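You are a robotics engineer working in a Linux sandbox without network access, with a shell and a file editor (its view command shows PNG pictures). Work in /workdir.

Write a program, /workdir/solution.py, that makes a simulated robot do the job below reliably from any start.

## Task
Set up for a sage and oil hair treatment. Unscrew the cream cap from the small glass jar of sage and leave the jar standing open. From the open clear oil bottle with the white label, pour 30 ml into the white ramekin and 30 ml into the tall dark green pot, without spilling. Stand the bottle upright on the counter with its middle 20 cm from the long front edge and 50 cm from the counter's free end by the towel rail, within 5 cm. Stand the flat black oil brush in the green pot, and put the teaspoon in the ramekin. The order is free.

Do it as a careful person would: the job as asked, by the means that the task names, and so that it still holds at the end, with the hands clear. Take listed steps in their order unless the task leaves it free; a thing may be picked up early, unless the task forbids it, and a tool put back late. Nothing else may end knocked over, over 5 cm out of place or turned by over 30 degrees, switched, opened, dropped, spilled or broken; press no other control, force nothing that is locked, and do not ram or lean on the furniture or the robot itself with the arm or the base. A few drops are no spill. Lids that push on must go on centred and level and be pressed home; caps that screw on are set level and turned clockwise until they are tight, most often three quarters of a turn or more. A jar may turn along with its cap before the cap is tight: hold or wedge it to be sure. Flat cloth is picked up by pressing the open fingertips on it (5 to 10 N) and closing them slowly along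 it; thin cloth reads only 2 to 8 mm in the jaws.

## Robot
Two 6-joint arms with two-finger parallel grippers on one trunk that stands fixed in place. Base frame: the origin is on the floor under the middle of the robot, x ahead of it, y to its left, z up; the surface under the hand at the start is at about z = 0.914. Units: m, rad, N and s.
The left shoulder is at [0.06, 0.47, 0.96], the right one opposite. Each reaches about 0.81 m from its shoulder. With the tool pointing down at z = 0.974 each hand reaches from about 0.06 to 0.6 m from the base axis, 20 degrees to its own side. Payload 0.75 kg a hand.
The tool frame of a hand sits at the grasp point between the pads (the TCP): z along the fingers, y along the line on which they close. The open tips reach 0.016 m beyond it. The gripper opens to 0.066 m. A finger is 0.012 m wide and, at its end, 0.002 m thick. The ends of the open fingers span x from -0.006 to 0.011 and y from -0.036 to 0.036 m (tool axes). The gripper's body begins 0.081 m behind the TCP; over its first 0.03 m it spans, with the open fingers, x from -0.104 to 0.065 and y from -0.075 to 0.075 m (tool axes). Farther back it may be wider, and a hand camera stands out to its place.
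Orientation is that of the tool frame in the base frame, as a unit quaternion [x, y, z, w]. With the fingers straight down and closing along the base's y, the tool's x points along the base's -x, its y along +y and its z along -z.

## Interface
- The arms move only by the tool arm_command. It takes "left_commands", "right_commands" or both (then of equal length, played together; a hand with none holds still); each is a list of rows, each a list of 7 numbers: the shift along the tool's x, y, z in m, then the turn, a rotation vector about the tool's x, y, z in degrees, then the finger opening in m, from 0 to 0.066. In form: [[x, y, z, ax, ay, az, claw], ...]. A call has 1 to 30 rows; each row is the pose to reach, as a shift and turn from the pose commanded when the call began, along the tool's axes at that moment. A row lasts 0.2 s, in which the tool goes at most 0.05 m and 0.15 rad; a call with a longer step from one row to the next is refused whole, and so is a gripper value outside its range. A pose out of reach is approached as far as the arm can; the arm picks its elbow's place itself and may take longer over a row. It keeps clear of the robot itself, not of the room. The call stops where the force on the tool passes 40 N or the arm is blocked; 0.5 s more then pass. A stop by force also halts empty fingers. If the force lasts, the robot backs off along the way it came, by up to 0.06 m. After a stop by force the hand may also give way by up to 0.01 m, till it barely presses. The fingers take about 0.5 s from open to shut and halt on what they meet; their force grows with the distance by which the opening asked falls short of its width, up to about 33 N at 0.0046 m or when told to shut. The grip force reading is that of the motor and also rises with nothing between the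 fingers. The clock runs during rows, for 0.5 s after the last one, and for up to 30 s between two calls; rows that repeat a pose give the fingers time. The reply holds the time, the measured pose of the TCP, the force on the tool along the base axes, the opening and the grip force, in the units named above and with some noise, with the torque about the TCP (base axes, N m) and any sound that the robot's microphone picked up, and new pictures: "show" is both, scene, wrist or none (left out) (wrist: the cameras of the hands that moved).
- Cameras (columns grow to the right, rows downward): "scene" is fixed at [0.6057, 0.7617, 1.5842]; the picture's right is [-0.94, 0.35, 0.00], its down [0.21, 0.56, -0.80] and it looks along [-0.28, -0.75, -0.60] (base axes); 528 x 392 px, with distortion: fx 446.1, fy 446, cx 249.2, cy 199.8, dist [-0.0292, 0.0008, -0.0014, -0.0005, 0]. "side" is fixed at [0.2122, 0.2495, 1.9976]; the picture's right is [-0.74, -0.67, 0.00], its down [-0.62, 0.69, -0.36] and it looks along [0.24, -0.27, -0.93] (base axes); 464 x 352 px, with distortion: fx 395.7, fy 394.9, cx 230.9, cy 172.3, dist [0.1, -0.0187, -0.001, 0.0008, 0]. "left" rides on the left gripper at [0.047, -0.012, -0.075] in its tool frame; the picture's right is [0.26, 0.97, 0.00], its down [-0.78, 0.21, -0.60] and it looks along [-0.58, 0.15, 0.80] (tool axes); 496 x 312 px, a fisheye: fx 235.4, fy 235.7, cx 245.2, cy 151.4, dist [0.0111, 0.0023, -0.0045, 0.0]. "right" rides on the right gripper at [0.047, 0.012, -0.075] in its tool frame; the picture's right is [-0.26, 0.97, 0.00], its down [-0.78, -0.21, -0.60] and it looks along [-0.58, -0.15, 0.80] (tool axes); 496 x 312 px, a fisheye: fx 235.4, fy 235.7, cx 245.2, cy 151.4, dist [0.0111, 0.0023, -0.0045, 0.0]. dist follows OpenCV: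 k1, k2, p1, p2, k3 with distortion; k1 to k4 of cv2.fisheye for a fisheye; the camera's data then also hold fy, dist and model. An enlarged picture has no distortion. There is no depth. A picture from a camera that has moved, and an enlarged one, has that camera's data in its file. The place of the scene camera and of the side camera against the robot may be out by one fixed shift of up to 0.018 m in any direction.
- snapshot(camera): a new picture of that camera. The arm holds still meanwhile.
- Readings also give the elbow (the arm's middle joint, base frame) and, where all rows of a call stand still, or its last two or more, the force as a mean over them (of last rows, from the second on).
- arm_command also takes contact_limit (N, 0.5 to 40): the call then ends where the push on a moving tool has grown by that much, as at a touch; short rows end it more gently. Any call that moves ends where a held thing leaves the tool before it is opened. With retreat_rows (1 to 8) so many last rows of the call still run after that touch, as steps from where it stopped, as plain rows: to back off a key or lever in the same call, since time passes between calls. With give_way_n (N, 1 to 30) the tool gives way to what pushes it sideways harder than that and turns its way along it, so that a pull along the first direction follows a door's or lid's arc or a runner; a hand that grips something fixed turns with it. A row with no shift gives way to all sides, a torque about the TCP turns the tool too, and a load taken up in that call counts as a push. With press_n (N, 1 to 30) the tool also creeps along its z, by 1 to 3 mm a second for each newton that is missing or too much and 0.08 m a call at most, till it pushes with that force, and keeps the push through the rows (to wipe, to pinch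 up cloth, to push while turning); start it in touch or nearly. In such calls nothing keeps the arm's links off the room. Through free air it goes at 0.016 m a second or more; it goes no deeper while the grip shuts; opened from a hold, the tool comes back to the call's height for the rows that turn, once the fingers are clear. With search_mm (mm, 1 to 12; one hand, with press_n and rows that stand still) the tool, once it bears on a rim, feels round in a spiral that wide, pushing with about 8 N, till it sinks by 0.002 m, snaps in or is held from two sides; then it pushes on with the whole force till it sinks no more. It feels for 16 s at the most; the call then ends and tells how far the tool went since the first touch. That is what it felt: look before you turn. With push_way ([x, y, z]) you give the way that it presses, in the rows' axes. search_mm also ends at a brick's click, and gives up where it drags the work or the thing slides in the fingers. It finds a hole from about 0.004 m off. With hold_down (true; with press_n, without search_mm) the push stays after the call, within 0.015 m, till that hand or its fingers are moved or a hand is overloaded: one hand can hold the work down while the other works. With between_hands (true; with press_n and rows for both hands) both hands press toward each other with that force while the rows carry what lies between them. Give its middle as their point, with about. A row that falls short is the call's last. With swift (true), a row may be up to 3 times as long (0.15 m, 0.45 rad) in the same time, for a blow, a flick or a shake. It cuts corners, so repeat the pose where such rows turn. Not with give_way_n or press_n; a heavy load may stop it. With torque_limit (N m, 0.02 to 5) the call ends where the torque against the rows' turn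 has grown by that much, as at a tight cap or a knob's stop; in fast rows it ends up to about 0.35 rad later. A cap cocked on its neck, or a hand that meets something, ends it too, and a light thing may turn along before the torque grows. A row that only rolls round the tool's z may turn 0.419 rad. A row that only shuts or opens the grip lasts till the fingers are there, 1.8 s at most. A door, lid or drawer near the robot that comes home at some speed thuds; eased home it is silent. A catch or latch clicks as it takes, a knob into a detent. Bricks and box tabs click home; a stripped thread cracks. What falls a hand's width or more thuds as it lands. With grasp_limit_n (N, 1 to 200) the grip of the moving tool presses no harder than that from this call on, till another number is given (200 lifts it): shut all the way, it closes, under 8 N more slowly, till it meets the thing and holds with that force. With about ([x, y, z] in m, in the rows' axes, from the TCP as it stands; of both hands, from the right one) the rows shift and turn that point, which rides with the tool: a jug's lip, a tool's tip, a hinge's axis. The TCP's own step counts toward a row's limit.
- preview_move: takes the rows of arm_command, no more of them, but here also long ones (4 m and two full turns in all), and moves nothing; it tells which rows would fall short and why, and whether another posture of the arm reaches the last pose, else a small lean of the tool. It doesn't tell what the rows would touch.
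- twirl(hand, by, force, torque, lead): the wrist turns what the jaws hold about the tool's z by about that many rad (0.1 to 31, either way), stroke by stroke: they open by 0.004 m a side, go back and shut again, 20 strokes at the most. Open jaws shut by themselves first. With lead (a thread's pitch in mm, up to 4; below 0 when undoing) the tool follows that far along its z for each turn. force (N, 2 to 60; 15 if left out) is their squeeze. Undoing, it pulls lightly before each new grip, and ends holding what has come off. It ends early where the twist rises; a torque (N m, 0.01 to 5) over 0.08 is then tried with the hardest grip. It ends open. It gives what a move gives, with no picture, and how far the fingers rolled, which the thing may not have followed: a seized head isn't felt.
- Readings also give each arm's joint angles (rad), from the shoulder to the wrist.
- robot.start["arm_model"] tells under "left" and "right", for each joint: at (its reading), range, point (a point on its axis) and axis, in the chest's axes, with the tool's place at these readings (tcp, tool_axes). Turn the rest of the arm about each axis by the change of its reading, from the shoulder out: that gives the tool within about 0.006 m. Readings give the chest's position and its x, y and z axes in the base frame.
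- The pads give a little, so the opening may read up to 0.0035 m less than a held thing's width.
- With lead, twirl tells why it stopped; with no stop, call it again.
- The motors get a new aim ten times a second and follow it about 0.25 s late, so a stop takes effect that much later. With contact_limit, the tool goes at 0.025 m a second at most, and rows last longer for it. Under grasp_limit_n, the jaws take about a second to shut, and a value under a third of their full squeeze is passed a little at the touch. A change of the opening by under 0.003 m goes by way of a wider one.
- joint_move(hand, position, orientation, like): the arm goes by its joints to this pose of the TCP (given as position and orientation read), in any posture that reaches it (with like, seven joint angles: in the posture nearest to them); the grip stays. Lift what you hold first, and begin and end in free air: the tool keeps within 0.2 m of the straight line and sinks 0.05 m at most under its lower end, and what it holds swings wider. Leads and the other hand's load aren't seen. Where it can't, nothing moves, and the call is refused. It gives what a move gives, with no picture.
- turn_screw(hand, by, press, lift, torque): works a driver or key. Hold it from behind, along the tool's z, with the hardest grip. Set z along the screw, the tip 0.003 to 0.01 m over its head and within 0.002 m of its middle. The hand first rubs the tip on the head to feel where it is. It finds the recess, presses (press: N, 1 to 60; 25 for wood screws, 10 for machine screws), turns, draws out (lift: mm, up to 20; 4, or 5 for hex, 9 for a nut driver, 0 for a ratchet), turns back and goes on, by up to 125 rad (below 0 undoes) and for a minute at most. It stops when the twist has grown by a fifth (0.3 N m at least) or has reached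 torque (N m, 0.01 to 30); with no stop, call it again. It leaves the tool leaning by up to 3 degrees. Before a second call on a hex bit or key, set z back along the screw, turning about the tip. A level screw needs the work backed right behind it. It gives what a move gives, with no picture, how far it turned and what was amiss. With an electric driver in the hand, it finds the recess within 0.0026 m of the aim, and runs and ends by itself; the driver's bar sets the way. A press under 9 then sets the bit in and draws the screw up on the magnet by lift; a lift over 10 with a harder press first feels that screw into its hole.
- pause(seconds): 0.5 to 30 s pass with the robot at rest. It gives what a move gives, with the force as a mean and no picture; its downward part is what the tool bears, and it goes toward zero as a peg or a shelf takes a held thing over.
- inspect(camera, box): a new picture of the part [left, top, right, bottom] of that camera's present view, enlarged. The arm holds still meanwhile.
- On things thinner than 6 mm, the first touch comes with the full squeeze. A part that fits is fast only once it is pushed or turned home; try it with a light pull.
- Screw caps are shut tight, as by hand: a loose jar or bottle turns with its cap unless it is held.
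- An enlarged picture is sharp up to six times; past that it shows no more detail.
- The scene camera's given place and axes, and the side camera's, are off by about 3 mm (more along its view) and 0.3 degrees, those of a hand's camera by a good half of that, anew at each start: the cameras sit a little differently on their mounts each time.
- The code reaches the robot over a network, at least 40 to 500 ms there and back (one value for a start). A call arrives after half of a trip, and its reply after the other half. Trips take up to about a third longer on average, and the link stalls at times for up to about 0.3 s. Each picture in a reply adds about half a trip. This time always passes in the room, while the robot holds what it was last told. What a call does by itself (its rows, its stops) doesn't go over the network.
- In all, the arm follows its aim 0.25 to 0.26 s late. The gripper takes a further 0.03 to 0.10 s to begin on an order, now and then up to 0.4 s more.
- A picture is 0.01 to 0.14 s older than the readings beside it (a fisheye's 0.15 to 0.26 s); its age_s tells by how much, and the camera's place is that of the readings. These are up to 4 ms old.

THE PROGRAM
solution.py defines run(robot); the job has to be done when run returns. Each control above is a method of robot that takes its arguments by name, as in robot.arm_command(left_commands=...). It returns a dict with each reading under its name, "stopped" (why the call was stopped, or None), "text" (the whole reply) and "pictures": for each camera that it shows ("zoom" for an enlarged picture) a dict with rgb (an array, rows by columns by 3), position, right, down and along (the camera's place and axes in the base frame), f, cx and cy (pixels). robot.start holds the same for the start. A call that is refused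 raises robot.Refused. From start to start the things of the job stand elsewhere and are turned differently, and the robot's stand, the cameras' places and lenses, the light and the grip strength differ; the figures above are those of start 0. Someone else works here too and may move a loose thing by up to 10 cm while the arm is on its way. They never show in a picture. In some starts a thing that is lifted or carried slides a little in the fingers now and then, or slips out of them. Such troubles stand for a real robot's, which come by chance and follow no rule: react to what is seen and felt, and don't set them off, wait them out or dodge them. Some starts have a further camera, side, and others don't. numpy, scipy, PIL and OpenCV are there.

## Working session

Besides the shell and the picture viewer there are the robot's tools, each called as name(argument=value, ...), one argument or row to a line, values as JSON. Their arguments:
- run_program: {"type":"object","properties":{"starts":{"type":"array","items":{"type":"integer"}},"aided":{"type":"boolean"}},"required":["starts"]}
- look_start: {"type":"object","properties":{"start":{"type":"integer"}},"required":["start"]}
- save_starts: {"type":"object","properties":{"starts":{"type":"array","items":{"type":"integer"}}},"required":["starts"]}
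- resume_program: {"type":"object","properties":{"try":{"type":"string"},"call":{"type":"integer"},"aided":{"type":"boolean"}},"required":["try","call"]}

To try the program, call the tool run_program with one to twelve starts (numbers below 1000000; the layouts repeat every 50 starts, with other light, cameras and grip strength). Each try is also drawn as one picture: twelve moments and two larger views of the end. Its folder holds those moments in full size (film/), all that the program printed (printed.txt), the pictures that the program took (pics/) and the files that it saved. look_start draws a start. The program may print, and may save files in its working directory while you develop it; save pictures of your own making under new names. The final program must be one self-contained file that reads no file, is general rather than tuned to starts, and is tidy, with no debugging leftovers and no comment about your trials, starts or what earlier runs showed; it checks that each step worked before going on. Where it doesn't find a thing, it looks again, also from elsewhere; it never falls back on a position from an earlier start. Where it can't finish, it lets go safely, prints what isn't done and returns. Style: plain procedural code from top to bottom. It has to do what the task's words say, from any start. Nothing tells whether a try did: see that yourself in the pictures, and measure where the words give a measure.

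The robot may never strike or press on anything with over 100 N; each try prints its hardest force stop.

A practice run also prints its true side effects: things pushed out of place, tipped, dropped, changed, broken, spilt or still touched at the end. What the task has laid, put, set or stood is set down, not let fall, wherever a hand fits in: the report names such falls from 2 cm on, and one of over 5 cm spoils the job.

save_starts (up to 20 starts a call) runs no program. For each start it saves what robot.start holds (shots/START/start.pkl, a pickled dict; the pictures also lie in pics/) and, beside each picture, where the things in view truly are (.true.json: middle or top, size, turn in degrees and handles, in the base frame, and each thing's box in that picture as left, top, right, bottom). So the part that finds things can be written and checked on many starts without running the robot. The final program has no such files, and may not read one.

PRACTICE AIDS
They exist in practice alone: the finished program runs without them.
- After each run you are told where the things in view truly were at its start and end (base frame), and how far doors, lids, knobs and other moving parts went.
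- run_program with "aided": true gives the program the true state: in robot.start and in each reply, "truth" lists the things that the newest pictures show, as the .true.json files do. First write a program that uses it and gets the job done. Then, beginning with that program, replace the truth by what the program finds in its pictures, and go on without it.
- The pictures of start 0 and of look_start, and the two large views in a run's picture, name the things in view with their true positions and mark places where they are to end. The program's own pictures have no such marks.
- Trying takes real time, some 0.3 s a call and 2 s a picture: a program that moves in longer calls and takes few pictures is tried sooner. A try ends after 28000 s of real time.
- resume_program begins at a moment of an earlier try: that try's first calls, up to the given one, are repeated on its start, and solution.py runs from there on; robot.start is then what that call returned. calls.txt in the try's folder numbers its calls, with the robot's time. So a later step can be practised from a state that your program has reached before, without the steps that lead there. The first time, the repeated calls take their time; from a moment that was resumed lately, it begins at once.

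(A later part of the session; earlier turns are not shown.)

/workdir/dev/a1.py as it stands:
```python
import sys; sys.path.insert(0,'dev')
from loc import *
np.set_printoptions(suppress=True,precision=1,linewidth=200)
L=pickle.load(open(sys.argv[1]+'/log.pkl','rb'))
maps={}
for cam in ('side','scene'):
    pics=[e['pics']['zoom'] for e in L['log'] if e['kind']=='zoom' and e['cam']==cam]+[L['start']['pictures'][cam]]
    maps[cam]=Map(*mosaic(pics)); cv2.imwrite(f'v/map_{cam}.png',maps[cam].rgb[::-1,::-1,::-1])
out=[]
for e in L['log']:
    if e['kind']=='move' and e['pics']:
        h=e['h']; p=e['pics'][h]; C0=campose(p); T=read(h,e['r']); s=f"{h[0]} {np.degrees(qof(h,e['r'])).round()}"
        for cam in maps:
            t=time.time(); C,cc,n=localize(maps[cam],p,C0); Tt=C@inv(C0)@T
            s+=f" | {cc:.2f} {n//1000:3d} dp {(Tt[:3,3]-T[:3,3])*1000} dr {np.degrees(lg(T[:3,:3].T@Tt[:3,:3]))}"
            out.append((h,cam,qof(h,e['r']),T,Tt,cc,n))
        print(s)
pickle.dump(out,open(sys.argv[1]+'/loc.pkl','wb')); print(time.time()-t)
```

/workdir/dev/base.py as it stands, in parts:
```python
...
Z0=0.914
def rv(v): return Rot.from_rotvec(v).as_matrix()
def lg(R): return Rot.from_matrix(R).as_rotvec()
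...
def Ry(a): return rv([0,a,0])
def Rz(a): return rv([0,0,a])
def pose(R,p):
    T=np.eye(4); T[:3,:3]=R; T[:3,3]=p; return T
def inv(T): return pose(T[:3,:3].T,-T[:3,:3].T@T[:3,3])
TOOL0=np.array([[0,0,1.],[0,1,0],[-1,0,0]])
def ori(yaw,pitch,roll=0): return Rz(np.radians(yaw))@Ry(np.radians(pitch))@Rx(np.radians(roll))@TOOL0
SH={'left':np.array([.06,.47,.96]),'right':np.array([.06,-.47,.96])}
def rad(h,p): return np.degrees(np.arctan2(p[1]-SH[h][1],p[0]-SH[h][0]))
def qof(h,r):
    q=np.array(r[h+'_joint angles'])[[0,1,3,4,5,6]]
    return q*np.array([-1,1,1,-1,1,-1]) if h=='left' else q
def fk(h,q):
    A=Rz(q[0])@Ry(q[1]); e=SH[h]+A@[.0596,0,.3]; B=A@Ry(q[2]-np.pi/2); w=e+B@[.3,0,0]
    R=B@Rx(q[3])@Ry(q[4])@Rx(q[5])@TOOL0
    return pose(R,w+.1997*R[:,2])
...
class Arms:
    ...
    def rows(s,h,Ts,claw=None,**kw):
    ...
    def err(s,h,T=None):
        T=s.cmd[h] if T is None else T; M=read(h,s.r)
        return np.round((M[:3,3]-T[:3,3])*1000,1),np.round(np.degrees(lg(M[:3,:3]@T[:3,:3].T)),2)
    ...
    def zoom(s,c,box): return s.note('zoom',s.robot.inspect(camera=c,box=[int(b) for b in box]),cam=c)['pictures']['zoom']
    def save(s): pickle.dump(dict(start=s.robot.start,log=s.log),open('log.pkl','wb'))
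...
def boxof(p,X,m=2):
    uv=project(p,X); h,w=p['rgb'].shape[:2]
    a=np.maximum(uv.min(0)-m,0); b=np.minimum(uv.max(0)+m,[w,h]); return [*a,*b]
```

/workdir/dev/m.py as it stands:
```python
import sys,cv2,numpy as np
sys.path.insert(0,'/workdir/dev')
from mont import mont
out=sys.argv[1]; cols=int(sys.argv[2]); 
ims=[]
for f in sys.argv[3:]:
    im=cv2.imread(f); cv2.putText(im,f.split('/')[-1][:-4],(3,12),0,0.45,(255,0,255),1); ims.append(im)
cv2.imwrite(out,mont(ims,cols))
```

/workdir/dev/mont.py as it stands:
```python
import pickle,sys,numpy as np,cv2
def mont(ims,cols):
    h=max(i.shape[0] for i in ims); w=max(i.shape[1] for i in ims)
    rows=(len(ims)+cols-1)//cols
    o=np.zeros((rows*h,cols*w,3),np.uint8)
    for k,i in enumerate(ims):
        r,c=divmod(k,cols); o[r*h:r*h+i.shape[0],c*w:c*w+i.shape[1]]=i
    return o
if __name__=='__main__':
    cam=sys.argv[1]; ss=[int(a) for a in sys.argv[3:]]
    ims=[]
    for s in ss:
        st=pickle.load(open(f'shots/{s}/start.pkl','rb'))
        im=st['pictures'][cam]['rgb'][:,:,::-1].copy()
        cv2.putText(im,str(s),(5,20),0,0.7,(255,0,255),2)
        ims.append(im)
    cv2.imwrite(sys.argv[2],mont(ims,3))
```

```bash
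cd /workdir; cat >> dev/base.py <<'E'
LO=np.array([-3.054,-1.815,.035,-3.054,-1.832,-3.054]); HI=np.array([3.054,1.221,3.106,3.054,2.199,3.054])
def ik(h,T,like=None):
    w=T[:3,3]-.1997*T[:3,2]-SH[h]; r=np.hypot(w[0],w[1]); d=np.linalg.norm(w); a=np.hypot(.0596,.3); b=.3
    if d>a+b-.002 or d<.1: return None
    q1=np.arctan2(w[1],w[0]); up=np.arctan2(w[2],r)+np.arccos((a*a+d*d-b*b)/(2*a*d))
    q2=np.pi/2-up-np.arctan2(.0596,.3); fore=up-(np.pi-np.arccos((a*a+b*b-d*d)/(2*a*b)))
    q3=-fore-q2+np.pi/2; W=(Rz(q1)@Ry(-fore)).T@T[:3,:3]@TOOL0.T
    q5=np.arccos(np.clip(W[0,0],-1,1)); sols=[]
    for s in(1,-1):
        q=np.array([q1,q2,q3,np.arctan2(s*W[1,0],-s*W[2,0]),s*q5,np.arctan2(s*W[0,1],s*W[0,2])])
        if (q>LO).all() and (q<HI).all(): sols.append(q)
    if not sols: return None
    like=np.zeros(6) if like is None else like
    return min(sols,key=lambda q:np.abs(q-like)[3:].sum())
def jpath(h,qa,qb,step=.035,turn=.13):
    n=2
    while True:
        Ts=[fk(h,qa+(qb-qa)*k/n) for k in range(n+1)]
        if all(np.linalg.norm(B[:3,3]-A[:3,3])<step and np.linalg.norm(lg(A[:3,:3].T@B[:3,:3]))<turn for A,B in zip(Ts,Ts[1:])): return Ts[1:]
        n+=1
def jgo(A,h,T,hold=0,**kw):
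    qa=ik(h,A.cmd[h],qof(h,A.r)); qb=ik(h,T,qa)
    if qb is None: print('no ik'); return None
    return A.rows(h,jpath(h,qa,qb)+[T]*hold,**kw)
def extra(r): return [l for l in r['text'].split('\n') if not l.startswith(('left_','right_','chest','clock')) and 'allow' not in l]
E
cat > dev/e2.py <<'E'
def run(robot):
    A=Arms(robot)
    for cam in ('side',):
        p=robot.start['pictures'][cam]
        for x in (.4,.62):
            for y in (-.4,-.1,.2):
                b=boxof(p,[[x+a,y+c,Z0] for a in(-.12,.12) for c in (-.16,.16)])
                if b[2]-b[0]>10 and b[3]-b[1]>10: A.zoom(cam,b)
    for h,sg in (('right',-1),('left',1)):
        for k,(x,y,z,pitch,dy,roll) in enumerate([(.35,.25,1.1,90,0,0),(.4,.1,1.1,80,0,0),(.3,.1,1.1,100,0,0),(.45,.1,1.15,45,0,0),(.45,.1,1.15,45,0,80),(.45,.1,1.15,45,0,160),(.45,.1,1.15,0,0,160),(.45,.1,1.15,0,0,90),(.45,.1,1.15,0,0,0),(.45,.1,1.15,0,0,-90),(.45,.1,1.15,0,0,-160),(.45,.1,1.15,25,0,-160),(.55,-.05,1.15,25,0,-160),(.55,-.05,1.15,25,0,-90),(.55,-.05,1.15,25,0,90),(.4,.25,1.15,25,0,90),(.4,.25,1.15,25,30,90),(.4,.25,1.15,25,-30,90),(.4,.25,1.15,60,-40,-90),(.4,.25,1.15,60,40,-90),(.35,.25,1.1,90,0,0)]):
            p=[x,sg*y,z]; T=pose(ori(rad(h,p)+dy*sg,pitch,roll),p)
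            r=jgo(A,h,T,hold=1,show='wrist')
            if r is None: continue
            print(h,k,*A.err(h),np.degrees(qof(h,r)).round(),extra(r))
            if h=='right' and k in (7,8,9):
                for cam in ('side','scene'):
                    P=[(T@[a,b,c,1])[:3] for a in(-.11,.08) for b in(-.08,.08) for c in(-.24,.02)]
                    A.zoom(cam,boxof(robot.start['pictures'][cam],P))
        jgo(A,h,pose(ori(0,90),[.3,sg*.47,1.16]))
    A.save(); print('.'*1800)
E
cat dev/base.py dev/e2.py > solution.py
```

```text
(no output)
```

run_program(
  starts=[3,7,13],
)

```text
start 3: the program ran to its end; ended at 154 s after 58 calls; force stops 0; side effects: none; picture: runs/007_start3/film.png
truly, at the start (base frame, m): sage jar middle [0.559, -0.31, 0.961], turned -1.0 degrees; coconut oil bottle middle [0.543, -0.194, 0.984], turned 64.0 degrees; oil dish middle [0.598, -0.019, 0.937], turned -166.0 degrees; brush pot middle [0.598, 0.219, 0.964], turned -21.0 degrees; counter front top [0.485, -0.45, 0.914], turned -180.0 degrees; oil brush middle [0.465, 0.187, 0.918], turned 89.0 degrees; teaspoon middle [0.403, -0.072, 0.921], turned -11.0 degrees; spice jar lid middle [0.559, -0.31, 1.005], turned -1.0 degrees
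truly, at the end (base frame, m): sage jar middle [0.559, -0.31, 0.961], turned -1.0 degrees; coconut oil bottle middle [0.543, -0.194, 0.984], turned 64.0 degrees; oil dish middle [0.598, -0.019, 0.937], turned -166.0 degrees; brush pot middle [0.598, 0.219, 0.964], turned -21.0 degrees; counter front top [0.485, -0.45, 0.914], turned -180.0 degrees; oil brush middle [0.465, 0.187, 0.918], turned 89.0 degrees; teaspoon middle [0.403, -0.072, 0.921], turned -11.0 degrees; spice jar lid middle [0.559, -0.31, 1.005], turned -1.0 degrees
truly, parts that move: pink clip lever turns from 0 (shut) to 34 (open) degrees: -0 at the start, -0 to -0 on the way, -0 at the end; black clip lever turns from 0 (shut) to 34 (open) degrees: -0 at the start, -0 to -0 on the way, -0 at the end; teal clip lever turns from 0 (shut) to 34 (open) degrees: -0 at the start, -0 to -0 on the way, -0 at the end; top end chest drawer slides from 0 (shut) to 455 (open) mm: 0 at the start, 0 to 0 on the way, 0 at the end; curling iron clamp turns from 0 (shut) to 24 (open) degrees: -0 at the start, -0 to -0 on the way, -0 at the end
 [ 0.12 -0.69  0.34] [ -47.   45.   25.    1.   45. -160.] []
left 13 [ 1.6 -1.2 -5. ] [0.82 0.3  0.12] [-47.  45.  25.   0.  46. -90.] []
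left 14 [ 1.7 -2.1 -9.4] [ 0.95  0.39 -0.04] [-47.  45.  26.   0.  45.  90.] []
left 15 [ 3.  -5.  -7.9] [ 1.2   0.73 -0.08] [-34. -24. 119.   3.  21.  88.] []
left 16 [-1.7 -0.5 -2.2] [0.44 0.31 0.11] [-53. -18. 113.  62.  52.  13.] []
left 17 [-1.  -0.8 -0.8] [ 0.3  -0.01  0.12] [-13. -18. 114. 118. -51. -14.] []
left 18 [-0.4  1.6 -0.4] [0.2  0.1  0.51] [-22.  -4.  82. 157. -82. 140.] []
left 19 [ 0.6 -1.  -0.3] [ 0.6  -0.2   0.12] [ -44.   -3.   82. -156.  -83.   40.] []
left 20 [-0.8  0.5  2.1] [ 0.18 -0.18 -0.27] [-37.   1.  80.   0.  98.   0.] []
........................................................................................................................................................................................................................................................................................................................................................................................................................................................................................................................................................................................................................................................................................................................................................................................................................................................................................................................................................................................................................................................................................................................................................................................................................................................................................................................................................................................................................................................................................................................................................................................................................................................................................................................................................................................................................................................................

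start 7: the program ran to its end; ended at 166 s after 58 calls; force stops 1, the hardest at 40 N; side effects: none; picture: runs/007_start7/film.png
truly, at the start (base frame, m): sage jar middle [0.412, -0.176, 0.961], turned 145.0 degrees; coconut oil bottle middle [0.502, -0.167, 0.984], turned 47.0 degrees; oil dish middle [0.531, 0.04, 0.937], turned 4.0 degrees; brush pot middle [0.538, 0.172, 0.964], turned -26.0 degrees; counter front top [0.435, -0.4, 0.914], turned -180.0 degrees; oil brush middle [0.45, 0.277, 0.918], turned 166.0 degrees; teaspoon middle [0.36, -0.02, 0.921], turned -178.0 degrees; spice jar lid middle [0.412, -0.176, 1.005], turned 145.0 degrees
truly, at the end (base frame, m): sage jar middle [0.412, -0.176, 0.961], turned 145.0 degrees; coconut oil bottle middle [0.502, -0.167, 0.984], turned 47.0 degrees; oil dish middle [0.531, 0.04, 0.937], turned 4.0 degrees; brush pot middle [0.538, 0.172, 0.964], turned -26.0 degrees; counter front top [0.435, -0.4, 0.914], turned -180.0 degrees; oil brush middle [0.45, 0.277, 0.918], turned 166.0 degrees; teaspoon middle [0.36, -0.02, 0.921], turned -178.0 degrees; spice jar lid middle [0.412, -0.176, 1.005], turned 145.0 degrees
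truly, parts that move: pink clip lever turns from 0 (shut) to 34 (open) degrees: -0 at the start, -0 to -0 on the way, -0 at the end; black clip lever turns from 0 (shut) to 34 (open) degrees: -0 at the start, -0 to -0 on the way, -0 at the end; teal clip lever turns from 0 (shut) to 34 (open) degrees: -0 at the start, -0 to -0 on the way, -0 at the end; brown claw clip wing turns from 0 (shut) to 58 (open) degrees: -0 at the start, -0 to -0 on the way, -0 at the end; curling iron clamp turns from 0 (shut) to 24 (open) degrees: -0 at the start, -0 to -0 on the way, -0 at the end
1 -4.4 -6.7] [ 0.93  0.7  -0.15] [-34. -24. 119.   2.  21.  89.] ['stops so far: 1, the hardest at 40 N']
left 16 [-2.2  1.  -3.2] [ 0.43  0.13 -0.18] [-53. -18. 114.  63.  52.  13.] ['stops so far: 1, the hardest at 40 N']
left 17 [-1.5  0.8 -1.8] [ 0.37 -0.02 -0.15] [-13. -18. 114. 118. -52. -13.] ['stops so far: 1, the hardest at 40 N']
left 18 [-1.9  0.2 -2.5] [0.27 0.53 0.27] [-22.  -4.  83. 157. -82. 140.] ['stops so far: 1, the hardest at 40 N']
left 19 [-0.7  0.  -1.1] [ 0.85 -0.09  0.1 ] [ -44.   -3.   82. -156.  -83.   39.] ['stops so far: 1, the hardest at 40 N']
left 20 [-3.7  0.3 -0.8] [ 0.43 -0.15 -0.27] [-38.   1.  81.   0.  98.  -0.] ['stops so far: 1, the hardest at 40 N']
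........................................................................................................................................................................................................................................................................................................................................................................................................................................................................................................................................................................................................................................................................................................................................................................................................................................................................................................................................................................................................................................................................................................................................................................................................................................................................................................................................................................................................................................................................................................................................................................................................................................................................................................................................................................................................................................................................

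start 13: the program ran to its end; ended at 174 s after 58 calls; force stops 0; side effects: none; picture: runs/007_start13/film.png
truly, at the start (base frame, m): sage jar middle [0.389, -0.13, 0.961], turned -160.0 degrees; coconut oil bottle middle [0.49, -0.15, 0.984], turned -4.0 degrees; oil dish middle [0.502, 0.003, 0.937], turned 3.0 degrees; brush pot middle [0.535, 0.126, 0.964], turned -69.0 degrees; counter front top [0.435, -0.4, 0.914], turned -180.0 degrees; oil brush middle [0.41, 0.262, 0.918], turned 174.0 degrees; teaspoon middle [0.351, 0.169, 0.921], turned 34.0 degrees; spice jar lid middle [0.389, -0.13, 1.005], turned -160.0 degrees
truly, at the end (base frame, m): sage jar middle [0.389, -0.13, 0.961], turned -160.0 degrees; coconut oil bottle middle [0.49, -0.15, 0.984], turned -4.0 degrees; oil dish middle [0.502, 0.003, 0.937], turned 3.0 degrees; brush pot middle [0.535, 0.126, 0.964], turned -69.0 degrees; counter front top [0.435, -0.4, 0.914], turned -180.0 degrees; oil brush middle [0.41, 0.262, 0.918], turned 174.0 degrees; teaspoon middle [0.351, 0.169, 0.921], turned 34.0 degrees; spice jar lid middle [0.389, -0.13, 1.005], turned -160.0 degrees
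truly, parts that move: pink clip lever turns from 0 (shut) to 34 (open) degrees: -0 at the start, -0 to -0 on the way, -0 at the end; black clip lever turns from 0 (shut) to 34 (open) degrees: -0 at the start, -0 to -0 on the way, -0 at the end; teal clip lever turns from 0 (shut) to 34 (open) degrees: -0 at the start, -0 to -0 on the way, -0 at the end; brown claw clip wing turns from 0 (shut) to 58 (open) degrees: -0 at the start, -0 to -0 on the way, -0 at the end; top end chest drawer slides from 0 (shut) to 455 (open) mm: 0 at the start, 0 to 0 on the way, 0 at the end; curling iron clamp turns from 0 (shut) to 24 (open) degrees: -0 at the start, -0 to -0 on the way, -0 at the end
.05 0.31 0.2 ] [ -47.   45.   25.    1.   46. -160.] []
left 13 [  3.4  -2.7 -16.8] [1.1  0.96 0.09] [-47.  45.  27.   0.  45. -90.] []
left 14 [  2.7  -2.9 -16.5] [ 1.42  0.85 -0.02] [-47.  45.  27.   1.  45.  90.] []
left 15 [ 2.  -2.7 -5.2] [ 0.92  0.58 -0.05] [-33. -25. 119.   1.  21.  89.] []
left 16 [-0.8  2.  -3.7] [ 0.76  0.3  -0.08] [-53. -18. 114.  62.  52.  14.] []
left 17 [ 0.3 -0.8 -2.7] [ 0.2  -0.   -0.05] [-13. -17. 114. 118. -51. -13.] []
left 18 [-1.2  1.4 -1.2] [0.27 0.34 0.46] [-22.  -4.  82. 157. -83. 140.] []
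left 19 [-0.3  1.2 -0.7] [0.86 0.09 0.02] [ -44.   -3.   82. -156.  -83.   40.] []
left 20 [-2.  -0.4 -1. ] [ 0.29  0.14 -0.12] [-38.   1.  81.   0.  98.  -0.] []
........................................................................................................................................................................................................................................................................................................................................................................................................................................................................................................................................................................................................................................................................................................................................................................................................................................................................................................................................................................................................................................................................................................................................................................................................................................................................................................................................................................................................................................................................................................................................................................................................................................................................................................................................................................................................................................................................
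```

```bash
cd /workdir; cat runs/*_start7/printed.txt | cut -c1-200 | head -22
```

```text
right 0 [-1.7 -3.2 -0.6] [-0.65  0.14 -0.35] [37.  1. 81. -0. 98.  0.] []
right 1 [ 2.4 -0.3 -3.9] [-0.8   0.14 -0.29] [47. 26. 47. -1. 98.  0.] []
right 2 [ 2.4  1.  -3.9] [-0.52 -0.37 -0.14] [ 57.  28.  43.  -1. 119.  -0.] []
right 3 [  1.6   5.7 -19.2] [-1.98  1.09  0.26] [44. 10. 74. -1. 53.  0.] []
right 4 [  2.8   4.  -18.9] [-1.92  1.05  0.3 ] [44. 10. 74. -1. 53. 80.] []
right 5 [  2.9   3.2 -17.5] [-2.01  1.13  0.33] [ 44.   9.  74.  -1.  53. 160.] []
right 6 [  5.3   5.7 -17.8] [-1.73  1.45  0.07] [ 43.   2. 111.  -0. -21. 160.] []
right 7 [  4.    5.  -16.5] [-1.41  1.22  0.12] [ 43.   2. 111.  -1. -21.  90.] []
right 8 [  3.9   4.1 -16. ] [-1.49  1.33 -0.09] [ 44.   1. 111.   0. -21.  -1.] []
right 9 [  2.9   4.3 -15.2] [-1.2   1.31 -0.09] [ 44.   1. 112.   1. -21. -91.] []
right 10 [  1.7   4.7 -14.5] [-1.25  1.15  0.21] [  44.    1.  112.    0.  -21. -160.] []
right 11 [  3.3   2.3 -20.8] [-1.97  1.05 -0.27] [  44.    1.   96.   -2.   20. -158.] []
right 12 [ 2.2 -0.3 -2.8] [-1.06  0.08 -0.23] [  47.   45.   24.   -1.   47. -160.] []
right 13 [  2.8   3.5 -13.2] [-1.67  0.14  0.39] [ 47.  46.  25.  -0.  45. -91.] []
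right 14 [  4.    4.1 -23.3] [-1.82  0.97 -0.12] [47. 46. 27. -1. 45. 90.] []
STOP stopped in row 3 (right hand): the force on the tool passed its limit at 40 N (the readings are from after the stop); the commanded pose is now the measured one
right 15 [0. 0. 0.] [0. 0. 0.] [46. 42. 32. -1. 43. 90.] ['stops so far: 1, the hardest at 40 N', 'stopped in row 3 (right hand): the force on the tool passed its limit at 40 N (the readings are from 
right 16 [ 1.8  6.9 -7.3] [-0.06  0.43  0.04] [ 53. -16. 113. -63.  51. 168.] ['stops so far: 1, the hardest at 40 N']
right 17 [ 1.4  0.5 -6.9] [-0.12  1.03  0.16] [ 13. -17. 114.  63.  52.  13.] ['stops so far: 1, the hardest at 40 N']
right 18 [-0.9 -1.7 -0.4] [ 0.36 -0.15 -0.32] [  22.   -4.   83.   23.   82. -140.] ['stops so far: 1, the hardest at 40 N']
right 19 [-1.3 -0.4 -1.2] [0.44 0.17 0.16] [ 44.  -4.  83. -23.  82. -40.] ['stops so far: 1, the hardest at 40 N']
right 20 [-0.9 -0.5 -1.4] [ 0.22 -0.29  0.74] [37.  1. 82.  0. 97. -1.] ['stops so far: 1, the hardest at 40 N']
```

```bash
cd /workdir; python3 dev/m.py v/m1.png 3 $(ls runs/007_start13/pics/*zoom.png | tail -6) $(ls runs/007_start3/pics/*zoom.png | tail -6); sed -i "s/for cam in ('side','scene'):/for cam in ('side',):/; s/if e\['kind'\]=='zoom' and e\['cam'\]==cam\]/if e['kind']=='zoom' and e['cam']==cam][:6]/" dev/a1.py; for s in 3 7 13; do python3 dev/a1.py runs/007_start$s 2>/dev/null > v/o$s.txt; done; cat v/o3.txt
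```

```text
r [37.  1. 81. -0. 98.  0.] | 0.89  91 dp [ 2.5 -3.8  2.1] dr [ 0.2  1.8 -2.3]
r [47. 25. 48. -1. 98.  0.] | 0.87  73 dp [ 2.1 -3.9  1. ] dr [ 0.1  2.  -2.5]
r [ 57.  28.  43.  -1. 119.   0.] | 0.90  78 dp [ 5.1 -2.4  3.3] dr [-0.1  1.5 -2.4]
r [44. 10. 73. -1. 54.  0.] | 0.80  27 dp [ 3.3 -2.2 -0.4] dr [ 0.   2.4 -2.4]
r [44. 10. 74. -1. 54. 80.] | 0.89  68 dp [ 4.4 -3.  -1.4] dr [ 1.8  0.2 -2.8]
r [ 44.  10.  74.  -0.  53. 160.] | 0.91 126 dp [ 4.7 -5.  -2.6] dr [ 0.8 -1.7 -2.7]
r [ 44.   2. 111.   1. -21. 159.] | 0.86  55 dp [10.8 -2.8 -5.2] dr [-0.2 -2.9 -2.9]
r [ 44.   1. 112.   1. -21.  89.] | 0.88  30 dp [ 7.1 -0.9 -4.9] dr [ 1.8 -0.1 -2.7]
r [ 44.   1. 112.  -0. -21.  -0.] | 0.00   0 dp [ 0. -0.  0.] dr [-0.  0. -0.]
r [ 44.   1. 112.  -0. -21. -90.] | 0.94  13 dp [ 6.9 -0.6 -7.1] dr [-1.6  0.  -2.4]
r [  44.    1.  112.   -1.  -21. -160.] | 0.93  47 dp [ 7.4 -1.1 -7.5] dr [-0.8 -1.6 -2.5]
r [  44.    1.   96.   -2.   20. -158.] | 0.89  87 dp [ 8.3 -6.5 -5.4] dr [-1.5 -1.  -2.4]
r [  47.   44.   27.   -0.   44. -160.] | 0.84  95 dp [ 5.7 -3.4 -7. ] dr [-0.6 -1.9 -2.6]
r [ 47.  45.  26.  -1.  45. -90.] | 0.93  24 dp [ 5.2 -2.7 -5.5] dr [-1.6 -0.3 -3. ]
r [47. 45. 26. -1. 45. 90.] | 0.83  52 dp [ 6.4 -3.2 -2.5] dr [ 1.9  0.1 -2.7]
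r [ 33. -25. 119.  -1.  22.  91.] | 0.84  56 dp [ 5.2 -1.3 -2.1] dr [ 1.7 -0.1 -2.9]
r [ 53. -18. 114. -62.  52. 166.] | 0.84  49 dp [ 4.9 -6.5  0. ] dr [ 0.5 -1.9 -2.6]
r [ 13. -18. 114.  61.  51.  14.] | 0.89  52 dp [ 0.2  1.3 -0.2] dr [ 0.7  1.7 -3.1]
r [  22.   -4.   83.   23.   82. -140.] | 0.88  38 dp [-1.6 -2.9 -0.6] dr [-1.  -0.9 -2.8]
r [ 44.  -3.  82. -23.  82. -40.] | 0.84  56 dp [ 1.3 -3.5 -1.7] dr [-1.2  1.4 -2.7]
r [37.  1. 81. -1. 98. -0.] | 0.89  91 dp [ 2.3 -1.7  2.4] dr [ 0.4  1.5 -2.9]
l [-37.   1.  81.   0.  98.  -0.] | 0.88  52 dp [-2.8  0.6  5.5] dr [ 7.7 -2.1 -3. ]
l [-47.  25.  47.   1.  98.  -0.] | 0.92  74 dp [-3.2  0.9  6.6] dr [ 6.9 -2.  -3.2]
l [-57.  27.  44.   1. 119.  -0.] | 0.89  65 dp [-3.7  0.   3.1] dr [ 6.7 -2.3 -0.8]
l [-44.  10.  74.   1.  54.  -0.] | 0.84  22 dp [ 1.   6.1 15.7] dr [ 4.5 -1.  -8.1]
l [-44.  10.  74.   1.  54.  79.] | 0.94  28 dp [ 0.4  6.9 10. ] dr [-1.6 -4.5 -7.8]
l [-44.  10.  74.   1.  53. 160.] | 0.91  74 dp [1.7 8.1 9.9] dr [-4.9  0.6 -7.9]
l [-44.   2. 111.   0. -21. 160.] | 0.88  34 dp [18.9 30.6 10. ] dr [ 3.6  3.7 -8.5]
l [-44.   1. 111.  -1. -21.  91.] | 0.94   8 dp [20.9 33.9 12.4] dr [-1.8  4.7 -9.1]
l [-43.   1. 112.   1. -21.  -0.] | 0.00   0 dp [-0.  0.  0.] dr [ 0. -0.  0.]
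l [-43.   1. 112.  -1. -21. -89.] | 0.92  31 dp [20.2 32.3 11.9] dr [ 1.9 -4.6 -8.6]
l [ -43.    1.  112.    1.  -21. -160.] | 0.90  57 dp [19.7 31.3 11.1] dr [ 5.2  0.3 -8.5]
l [ -43.    1.   96.   -0.   20. -160.] | 0.93  78 dp [10.1 17.3 10.4] dr [ 0.6  2.7 -9.5]
l [ -47.   45.   25.    1.   45. -160.] | 0.70  81 dp [-3.1 12.2  7.9] dr [ 0.1  4.4 -5.7]
l [-47.  45.  25.   0.  46. -90.] | 0.77  74 dp [10.1 17.2 11.9] dr [ 1.8  3.1 -8.9]
l [-47.  45.  26.   0.  45.  90.] | 0.92  24 dp [ 7.  17.3 10.9] dr [-2.4 -2.5 -8.9]
l [-34. -24. 119.   3.  21.  88.] | 0.95  23 dp [ 4.9 13.5 11.3] dr [-2.3 -0.7 -9.6]
l [-53. -18. 113.  62.  52.  13.] | 0.93  23 dp [ -3.8  12.  -13.1] dr [ 4.7 -1.2 -7.8]
l [-13. -18. 114. 118. -51. -14.] | 0.94  19 dp [-0.9 11.7 21. ] dr [-6.4 -0.4 -6.3]
l [-22.  -4.  82. 157. -82. 140.] | 0.91  69 dp [-7.   5.5 13.2] dr [ 5.3  4.8 -4.4]
l [-36.  -3.  82. -39. -82.  78.] | 0.00   0 dp [ 0. -0.  0.] dr [-0. -0.  0.]
l [ -44.   -3.   82. -156.  -83.   40.] | 0.86  42 dp [-10.7   7.   -5.9] dr [-5.8  2.3 -4.4]
l [-38.   1.  81. -18.  77.   5.] | 0.38  78 dp [ 24.5 -39.5  37. ] dr [ 5.   2.2 -9.4]
l [-37.   1.  80.   0.  98.   0.] | 0.88  53 dp [-3.  -2.9  6. ] dr [ 7.9 -2.5 -2.6]
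0.4894866943359375
```

View /workdir/v/m1.png

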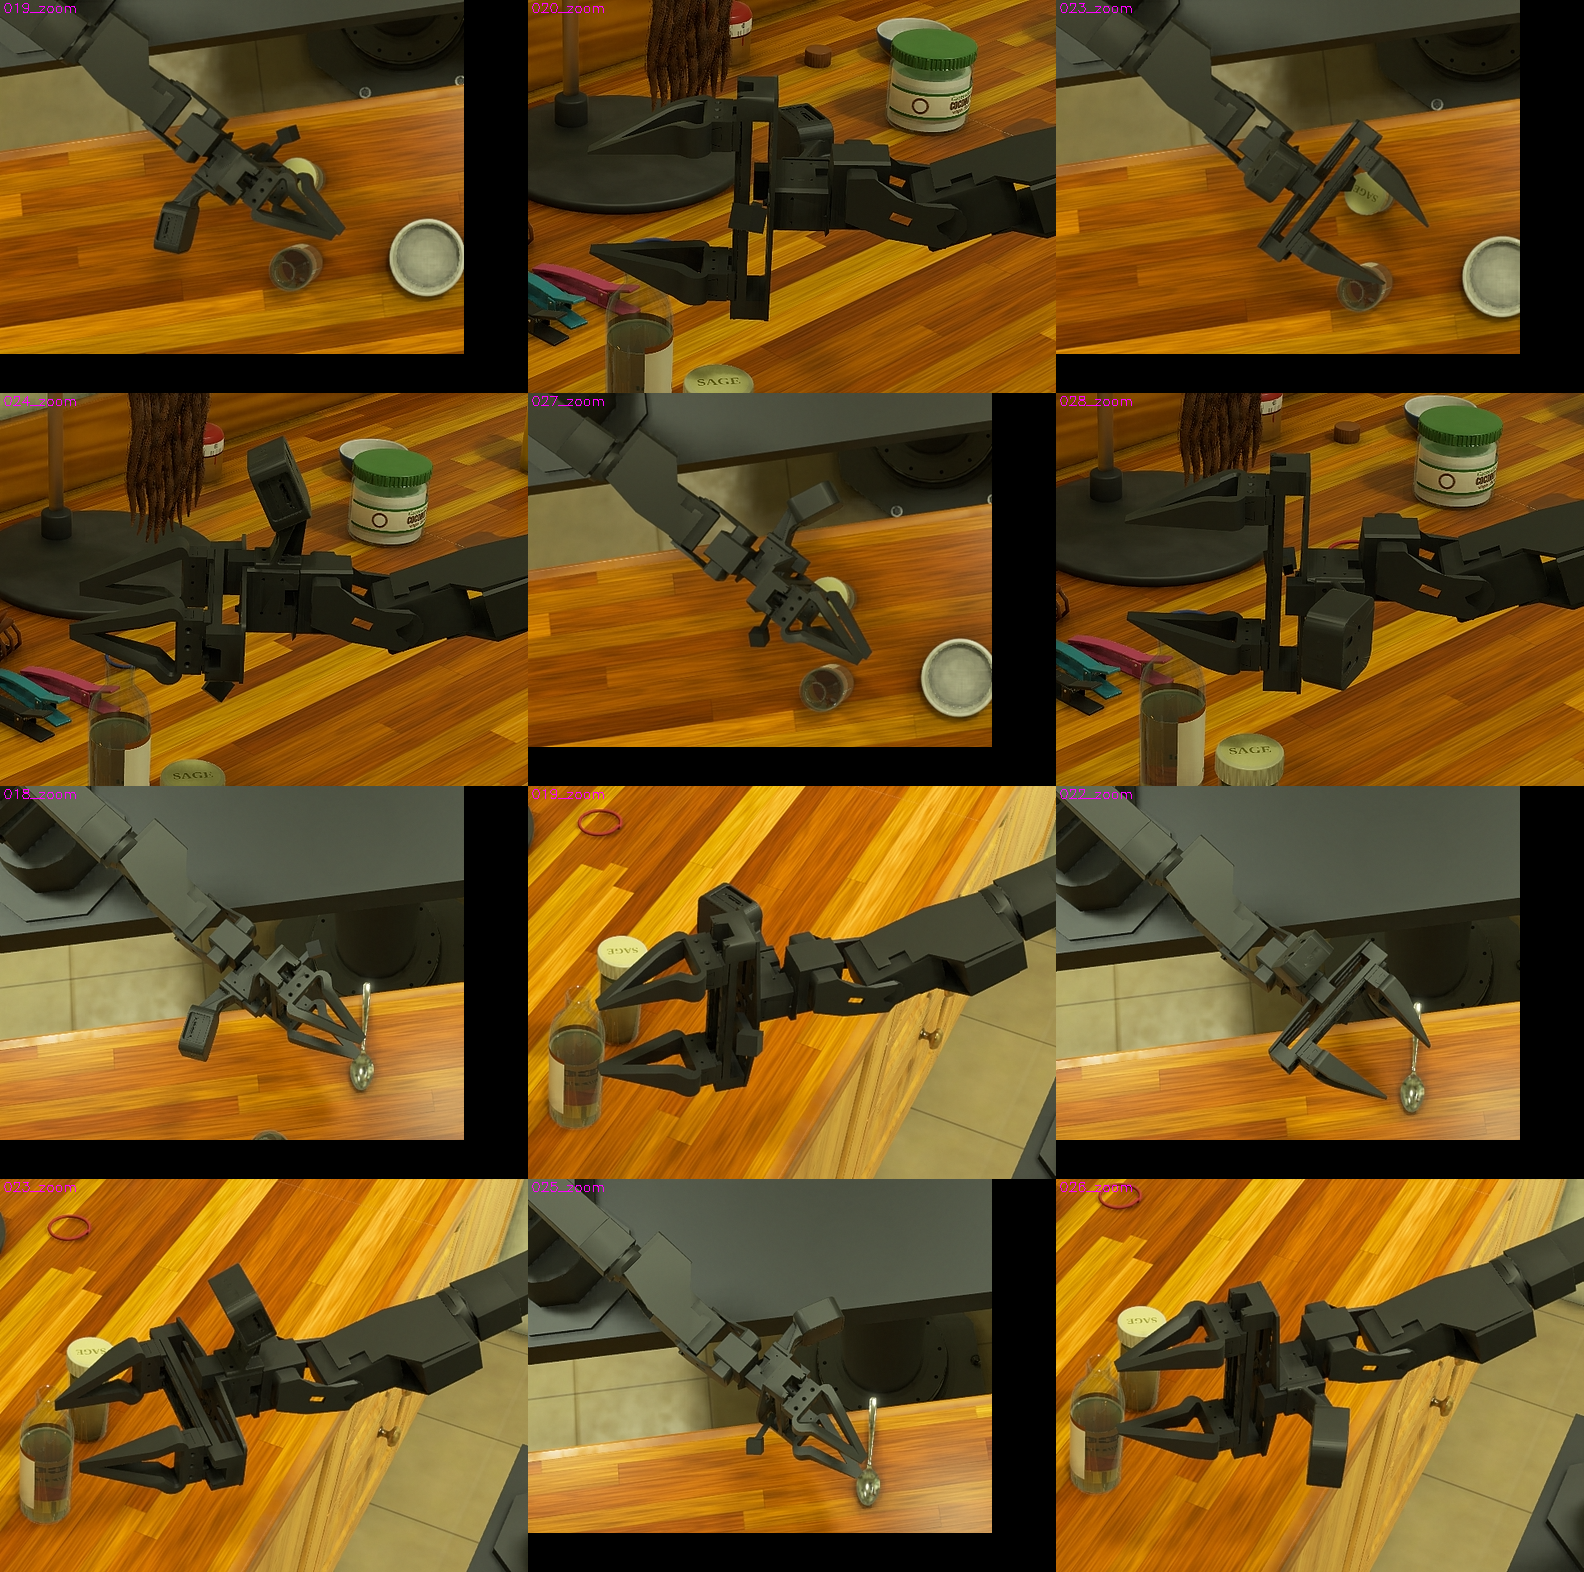

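```bash
cd /workdir; cat > dev/a2.py <<'E'
import sys; sys.path.insert(0,'dev')
from loc import *
from scipy.optimize import least_squares
np.set_printoptions(suppress=True,precision=1,linewidth=200)
def torque(h,q):
    def U(q):
        A=Rz(q[0])@Ry(q[1]); e=A@[.0596,0,.3]; B=A@Ry(q[2]-np.pi/2); w=e+B@[.3,0,0]; T=fk(h,q)
        return .8*e[2]/2+.9*(e[2]+w[2])/2+.7*((T@[-.01,0,-.12,1])[2]-.96)
    return np.array([(U(q+d*1e-4)-U(q))/1e-4*9.8 for d in np.eye(6)])
for runs in sys.argv[1:]:
  D=sum([pickle.load(open(run+'/loc.pkl','rb')) for run in runs.split(',')],[])
  d=[e for e in D if e[1]=='side' and e[5]>.82 and e[6]>25000]
  tq=[torque(e[0],e[2]) for e in d]
  for mode in (0,1,2):
        def res(x):
            o=[]
            for e,t in zip(d,tq):
                y=x[6:30] if e[0]=='left' else x[30:]
                dq=y[:6]+(mode>0)*y[12:18]*t+(mode>1)*y[18:24]*np.tanh(t/.08)
                T=pose(rv(x[3:6]),x[:3]-rv(x[3:6])@[.45,0,.914]+[.45,0,.914])@fk(e[0],e[2]+dq)@inv(fk(e[0],e[2]))@e[3]@pose(rv(y[6:9]),y[9:12])
                o.append(np.r_[(T[:3,3]-e[4][:3,3])*1000,np.degrees(lg(T[:3,:3].T@e[4][:3,:3]))*4])
            pr=np.r_[[.1]*6,[.005]*3,[.003]*3,[.02]*6,[.02]*6]
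            return np.r_[np.concatenate(o),x/np.r_[[.02]*3,[.006]*3,pr,pr]]
        s=least_squares(res,np.zeros(54),loss='soft_l1',f_scale=2); x=s.x; r=s.fun[:len(d)*6].reshape(-1,6)
        print(runs[-2:],mode,len(d),'t',x[:3]*1000,np.degrees(x[3:6]),'rms',np.sqrt((r**2).mean(0))/[1,1,1,4,4,4])
        if mode!=1:
          for y in (x[6:30],x[30:]): print('    off',np.degrees(y[:6]),'tool',np.degrees(y[6:9]),y[9:12]*1000,'k',np.degrees(y[12:18]),'play',np.degrees(y[18:]))
E
python3 dev/a2.py runs/007_start3,runs/006_start3 runs/007_start7 runs/007_start13
```

```text
t3 0 53 t [ 1.   6.8 -4.1] [-0.1  0.5  0.4] rms [1.3 1.4 1.8 0.2 0.4 0.3]
    off [ 2.1 -1.1 -0.1 -7.  -1.2 -1.5] tool [ 0.   0.1 -0. ] [-0.3  0.3 -0.3] k [-0.  0.  0.  0. -0. -0.] play [-0.  0. -0.  0. -0.  0.]
    off [-0.9 -0.5 -0.1 -0.2  1.9 -3.1] tool [ 0.1  0.1 -0. ] [-0.6  1.1 -1.6] k [0. 0. 0. 0. 0. 0.] play [0. 0. 0. 0. 0. 0.]
t3 1 53 t [ 1.9  7.  -4. ] [-0.1  0.4  0.4] rms [1.4 1.4 1.8 0.2 0.4 0.2]
t3 2 53 t [ 2.5  6.6 -4.4] [-0.2  0.4  0.4] rms [1.4 1.4 1.8 0.2 0.4 0.2]
    off [ 2.  -1.3  0.2 -7.  -1.3 -1.6] tool [ 0.  0. -0.] [-0.3  0.1 -0.7] k [ 0.  -0.   0.1  0.6  0.7 -0. ] play [ 0.   0.1 -0.   0.  -0.5  0.2]
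    off [-0.8 -0.7  0.8 -0.1  1.8 -3. ] tool [ 0.1  0.  -0. ] [-0.7  1.  -1.7] k [-0.  -0.   0.2 -0.1  0.2 -0. ] play [-0.   0.  -0.  -0.1 -0.3  0.1]
t7 0 27 t [2.9 4.2 2.3] [ 0.1 -0.1  0.2] rms [0.8 1.6 0.8 0.3 0.5 0.2]
    off [-0.3  0.3 -0.3  1.   1.3  0.8] tool [ 0.  -0.3  0. ] [-1.1 -0.9 -1. ] k [ 0. -0.  0. -0.  0.  0.] play [ 0. -0. -0. -0.  0.  0.]
    off [-0.4  0.1  0.   0.6  1.4 -1.6] tool [-0.  -0.1 -0. ] [-1.2  0.9  0.7] k [0. 0. 0. 0. 0. 0.] play [0. 0. 0. 0. 0. 0.]
t7 1 27 t [3.1 3.8 1.7] [-0.  -0.1  0.2] rms [0.9 1.6 0.7 0.3 0.5 0.2]
t7 2 27 t [3.4 3.6 1.8] [-0.1 -0.1  0.2] rms [0.9 1.6 0.7 0.2 0.5 0.2]
    off [-0.3  0.3  0.2  1.1  1.3  0.9] tool [ 0.  -0.2  0. ] [-0.8 -1.  -1.4] k [ 0.  -0.   0.2  0.8 -0.4  0. ] play [ 0.  -0.  -0.   0.2 -0.1  0.1]
    off [-0.4 -0.2 -0.2  0.6  1.  -1.5] tool [-0.1 -0.  -0. ] [-1.2  1.1  1.3] k [-0.  -0.  -0.1 -0.4  0.   0. ] play [ 0.   0.   0.  -0.1 -0.3  0.3]
13 0 29 t [-5.5  3.6  0.1] [0.1 0.3 0.3] rms [0.8 1.6 1.2 0.3 0.5 0.2]
    off [ 0.5 -0.2  0.1 -1.2 -1.3 -0.4] tool [-0.3 -0.1 -0. ] [-3.7  3.2  4.3] k [-0. -0.  0. -0.  0. -0.] play [-0.  0.  0. -0.  0. -0.]
    off [ 0.4 -0.5  0.4 -1.9 -0.9  2.9] tool [ 0.1 -0.   0. ] [0.8 2.  0.1] k [0. 0. 0. 0. 0. 0.] play [0. 0. 0. 0. 0. 0.]
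13 1 29 t [-4.3  2.2  0. ] [-0.   0.2  0.2] rms [0.8 1.6 1.  0.3 0.5 0.2]
13 2 29 t [-3.9  1.9  0. ] [-0.1  0.2  0.2] rms [0.8 1.6 0.9 0.3 0.5 0.1]
    off [ 0.5 -0.7  2.1 -1.2 -1.3 -0.4] tool [-0.3 -0.1 -0. ] [-3.6  3.1  3.7] k [-0.  -0.1  0.5  0.6 -0.4 -0. ] play [ 0.   0.  -0.1  0.1 -0.1  0.2]
    off [ 0.6 -0.5  2.2 -1.9 -1.4  3.1] tool [ 0. -0.  0.] [0.7 2.1 0.2] k [ 0.   0.   0.5 -1.2  0.4 -0. ] play [-0.   0.  -0.1 -0.1 -0.7  0.1]
```

```bash
cd /workdir
cat > dev/a3.py <<'E'
import sys; sys.path.insert(0,'dev')
from base import *
np.set_printoptions(suppress=True,precision=2,linewidth=200)
def torque(h,q):
    def U(q):
        A=Rz(q[0])@Ry(q[1]); e=A@[.0596,0,.3]; B=A@Ry(q[2]-np.pi/2); w=e+B@[.3,0,0]; T=fk(h,q)
        return .8*e[2]/2+.9*(e[2]+w[2])/2+.7*((T@[-.01,0,-.12,1])[2]-.96)
    return np.array([(U(q+d*1e-4)-U(q))/1e-4*9.8 for d in np.eye(6)])
for run in sys.argv[1:]:
  L=pickle.load(open(run+'/log.pkl','rb'))
  for h in SH:
    prev=qof(h,L['start']); sg=np.zeros(6); rows=[]
    for e in L['log']:
        if e['kind']=='move' and e['h']==h:
            if e['r']['stopped'] or any('reach' in k for k in e['r']): break
            q=qof(h,e['r']); qc=ik(h,e['cmd'][h],q)
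            if qc is None: continue
            d=np.degrees(qc-prev); sg=np.where(np.abs(d)>3,np.sign(d),0); prev=qc
            rows.append((np.degrees(q-qc),sg,torque(h,q)))
    E,S,Tq=[np.array(a) for a in zip(*rows)]
    if run.endswith('13') and h=='right':
        for a,b,c in rows: print(a,b.astype(int),c)
    for j in range(6):
        m=S[:,j]!=0
        if m.sum()>3:
            X=np.c_[S[m,j],Tq[m,j]]; c=np.linalg.lstsq(X,E[m,j],rcond=None)[0]; print(run[-2:],h,j,c,np.std(E[m,j]-X@c).round(2),end=' | ')
    print()
E
python3 dev/a3.py runs/007_start3 runs/007_start13
```

```text
t3 left 0 [-3.87e-02 -1.29e+10] 0.2 | t3 left 1 [-0.85 -0.2 ] 0.19 | t3 left 2 [-0.2   0.09] 0.91 | t3 left 3 [0.01 0.13] 0.19 | t3 left 4 [-0.05 -0.98] 0.4 | t3 left 5 [-0.25  1.  ] 0.49 | 
t3 right 0 [-1.43e-01  1.98e+09] 0.14 | t3 right 1 [-0.92 -0.16] 0.24 | t3 right 2 [-0.6   0.02] 0.27 | t3 right 3 [ 0.05 -1.22] 0.13 | t3 right 4 [-0.19 -1.1 ] 0.29 | t3 right 5 [-0.1   1.32] 0.29 | 
13 left 0 [-0.12  0.  ] 0.11 | 13 left 1 [-0.74 -0.2 ] 0.29 | 13 left 2 [-0.17  0.09] 0.77 | 13 left 3 [-0.06  0.42] 0.22 | 13 left 4 [-0.07 -1.16] 0.46 | 13 left 5 [-0.35 -4.63] 0.47 | 
[ 0.11 -0.47  0.76 -0.4   0.02  0.17] [ 1  1 -1  0 -1  0] [ 0.   -4.68 -3.42 -0.   -0.07  0.  ]
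[ 0.08  0.25 -0.22 -0.57  0.48  0.17] [ 1  1 -1  0  0  0] [ 0.   -6.97 -3.38 -0.01 -0.16  0.  ]
[ 0.09  0.14  0.   -0.69 -0.09  0.  ] [ 1  0 -1  0  1  0] [ 0.   -6.95 -3.17 -0.01  0.03  0.  ]
[ 0.51  2.09 -0.46 -0.8   0.54  0.29] [-1 -1  1  0 -1  0] [ 0.   -5.93 -3.78 -0.01 -0.42  0.  ]
[ 0.22  1.91  0.06 -0.57  0.08  0.1 ] [0 0 0 0 0 1] [ 0.   -5.88 -3.74 -0.07 -0.38 -0.05]
[ 0.22  1.8   0.06 -0.57  0.08 -0.2 ] [0 0 0 0 0 1] [ 0.   -5.81 -3.69 -0.03 -0.33 -0.02]
[-0.12  1.92 -0.36 -0.69  0.46  0.31] [ 0 -1  1  0 -1  0] [ 0.   -5.   -3.65 -0.02 -0.54 -0.02]
[-0.01  1.86 -0.19  0.    0.11 -0.39] [ 0  0  0  0  0 -1] [ 0.   -5.   -3.65 -0.06 -0.55 -0.07]
[-0.01  1.63 -0.19  1.32  0.34 -1.72] [ 0  0  0  0  0 -1] [ 0.   -4.98 -3.66 -0.   -0.55  0.  ]
[ 0.11  1.52 -0.07  0.11  0.34 -0.3 ] [ 0  0  0  0  0 -1] [ 0.   -4.97 -3.66  0.06 -0.55  0.07]
[-0.01  1.46  0.04  0.69  0.06 -1.  ] [ 0  0  0  0  0 -1] [ 0.   -4.96 -3.66  0.02 -0.54  0.02]
[ 0.11  1.68  0.76 -2.01 -0.32  1.41] [ 0  0 -1  0  1  0] [ 0.   -5.11 -3.81  0.02 -0.46  0.02]
[-0.01  0.69 -0.7  -0.69  0.4   0.2 ] [ 1  1 -1  0  1  0] [ 0.   -8.6  -3.66  0.02 -0.47  0.02]
[-0.01  1.21 -0.87 -0.8   0.57 -0.3 ] [0 0 0 0 0 1] [ 0.   -8.67 -3.69  0.06 -0.49  0.06]
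[ 0.11  1.32 -0.98 -0.29  0.57 -0.68] [0 0 0 0 0 1] [ 0.   -8.67 -3.69 -0.07 -0.49 -0.06]
[ 0.5   1.06 -0.29 -0.8   0.53  0.81] [-1 -1  1  0 -1  0] [ 0.   -2.49 -3.86 -0.07 -0.49 -0.06]
[ 0.18 -0.54  0.97 -0.52 -0.1   0.02] [ 1  1 -1 -1  1  1] [ 0.   -2.9  -3.63 -0.42 -0.08 -0.06]
[ 0.25 -0.02  0.17 -0.28 -0.22 -0.05] [-1  0  0  1  0 -1] [ 0.   -3.06 -3.74  0.33 -0.14 -0.06]
[-0.08 -0.42  0.53 -0.54 -0.4   0.2 ] [ 1  1 -1 -1  1 -1] [ 0.   -4.19 -3.44  0.25 -0.13  0.03]
[ 0.04 -0.31  0.42 -0.27 -0.12 -0.28] [ 1  0  0 -1  0  1] [ 0.   -4.31 -3.54 -0.17 -0.22  0.03]
[ 0.4  -0.3   0.3  -0.8  -0.21 -0.  ] [-1  1  0  1  1  1] [ 0.   -4.7  -3.42 -0.01 -0.07  0.  ]
[ 0.29  1.09 -0.32  0.11 -0.35  0.  ] [-1 -1  1  0  1  0] [ 0.   -2.53 -3.28  0.   -0.06 -0.  ]
13 right 0 [-1.12e-01  1.60e+10] 0.12 | 13 right 1 [-0.96 -0.16] 0.19 | 13 right 2 [-0.33  0.01] 0.46 | 13 right 3 [0.04 0.05] 0.21 | 13 right 4 [-0.23 -0.53] 0.2 | 13 right 5 [0.15 0.55] 0.47 | 
```

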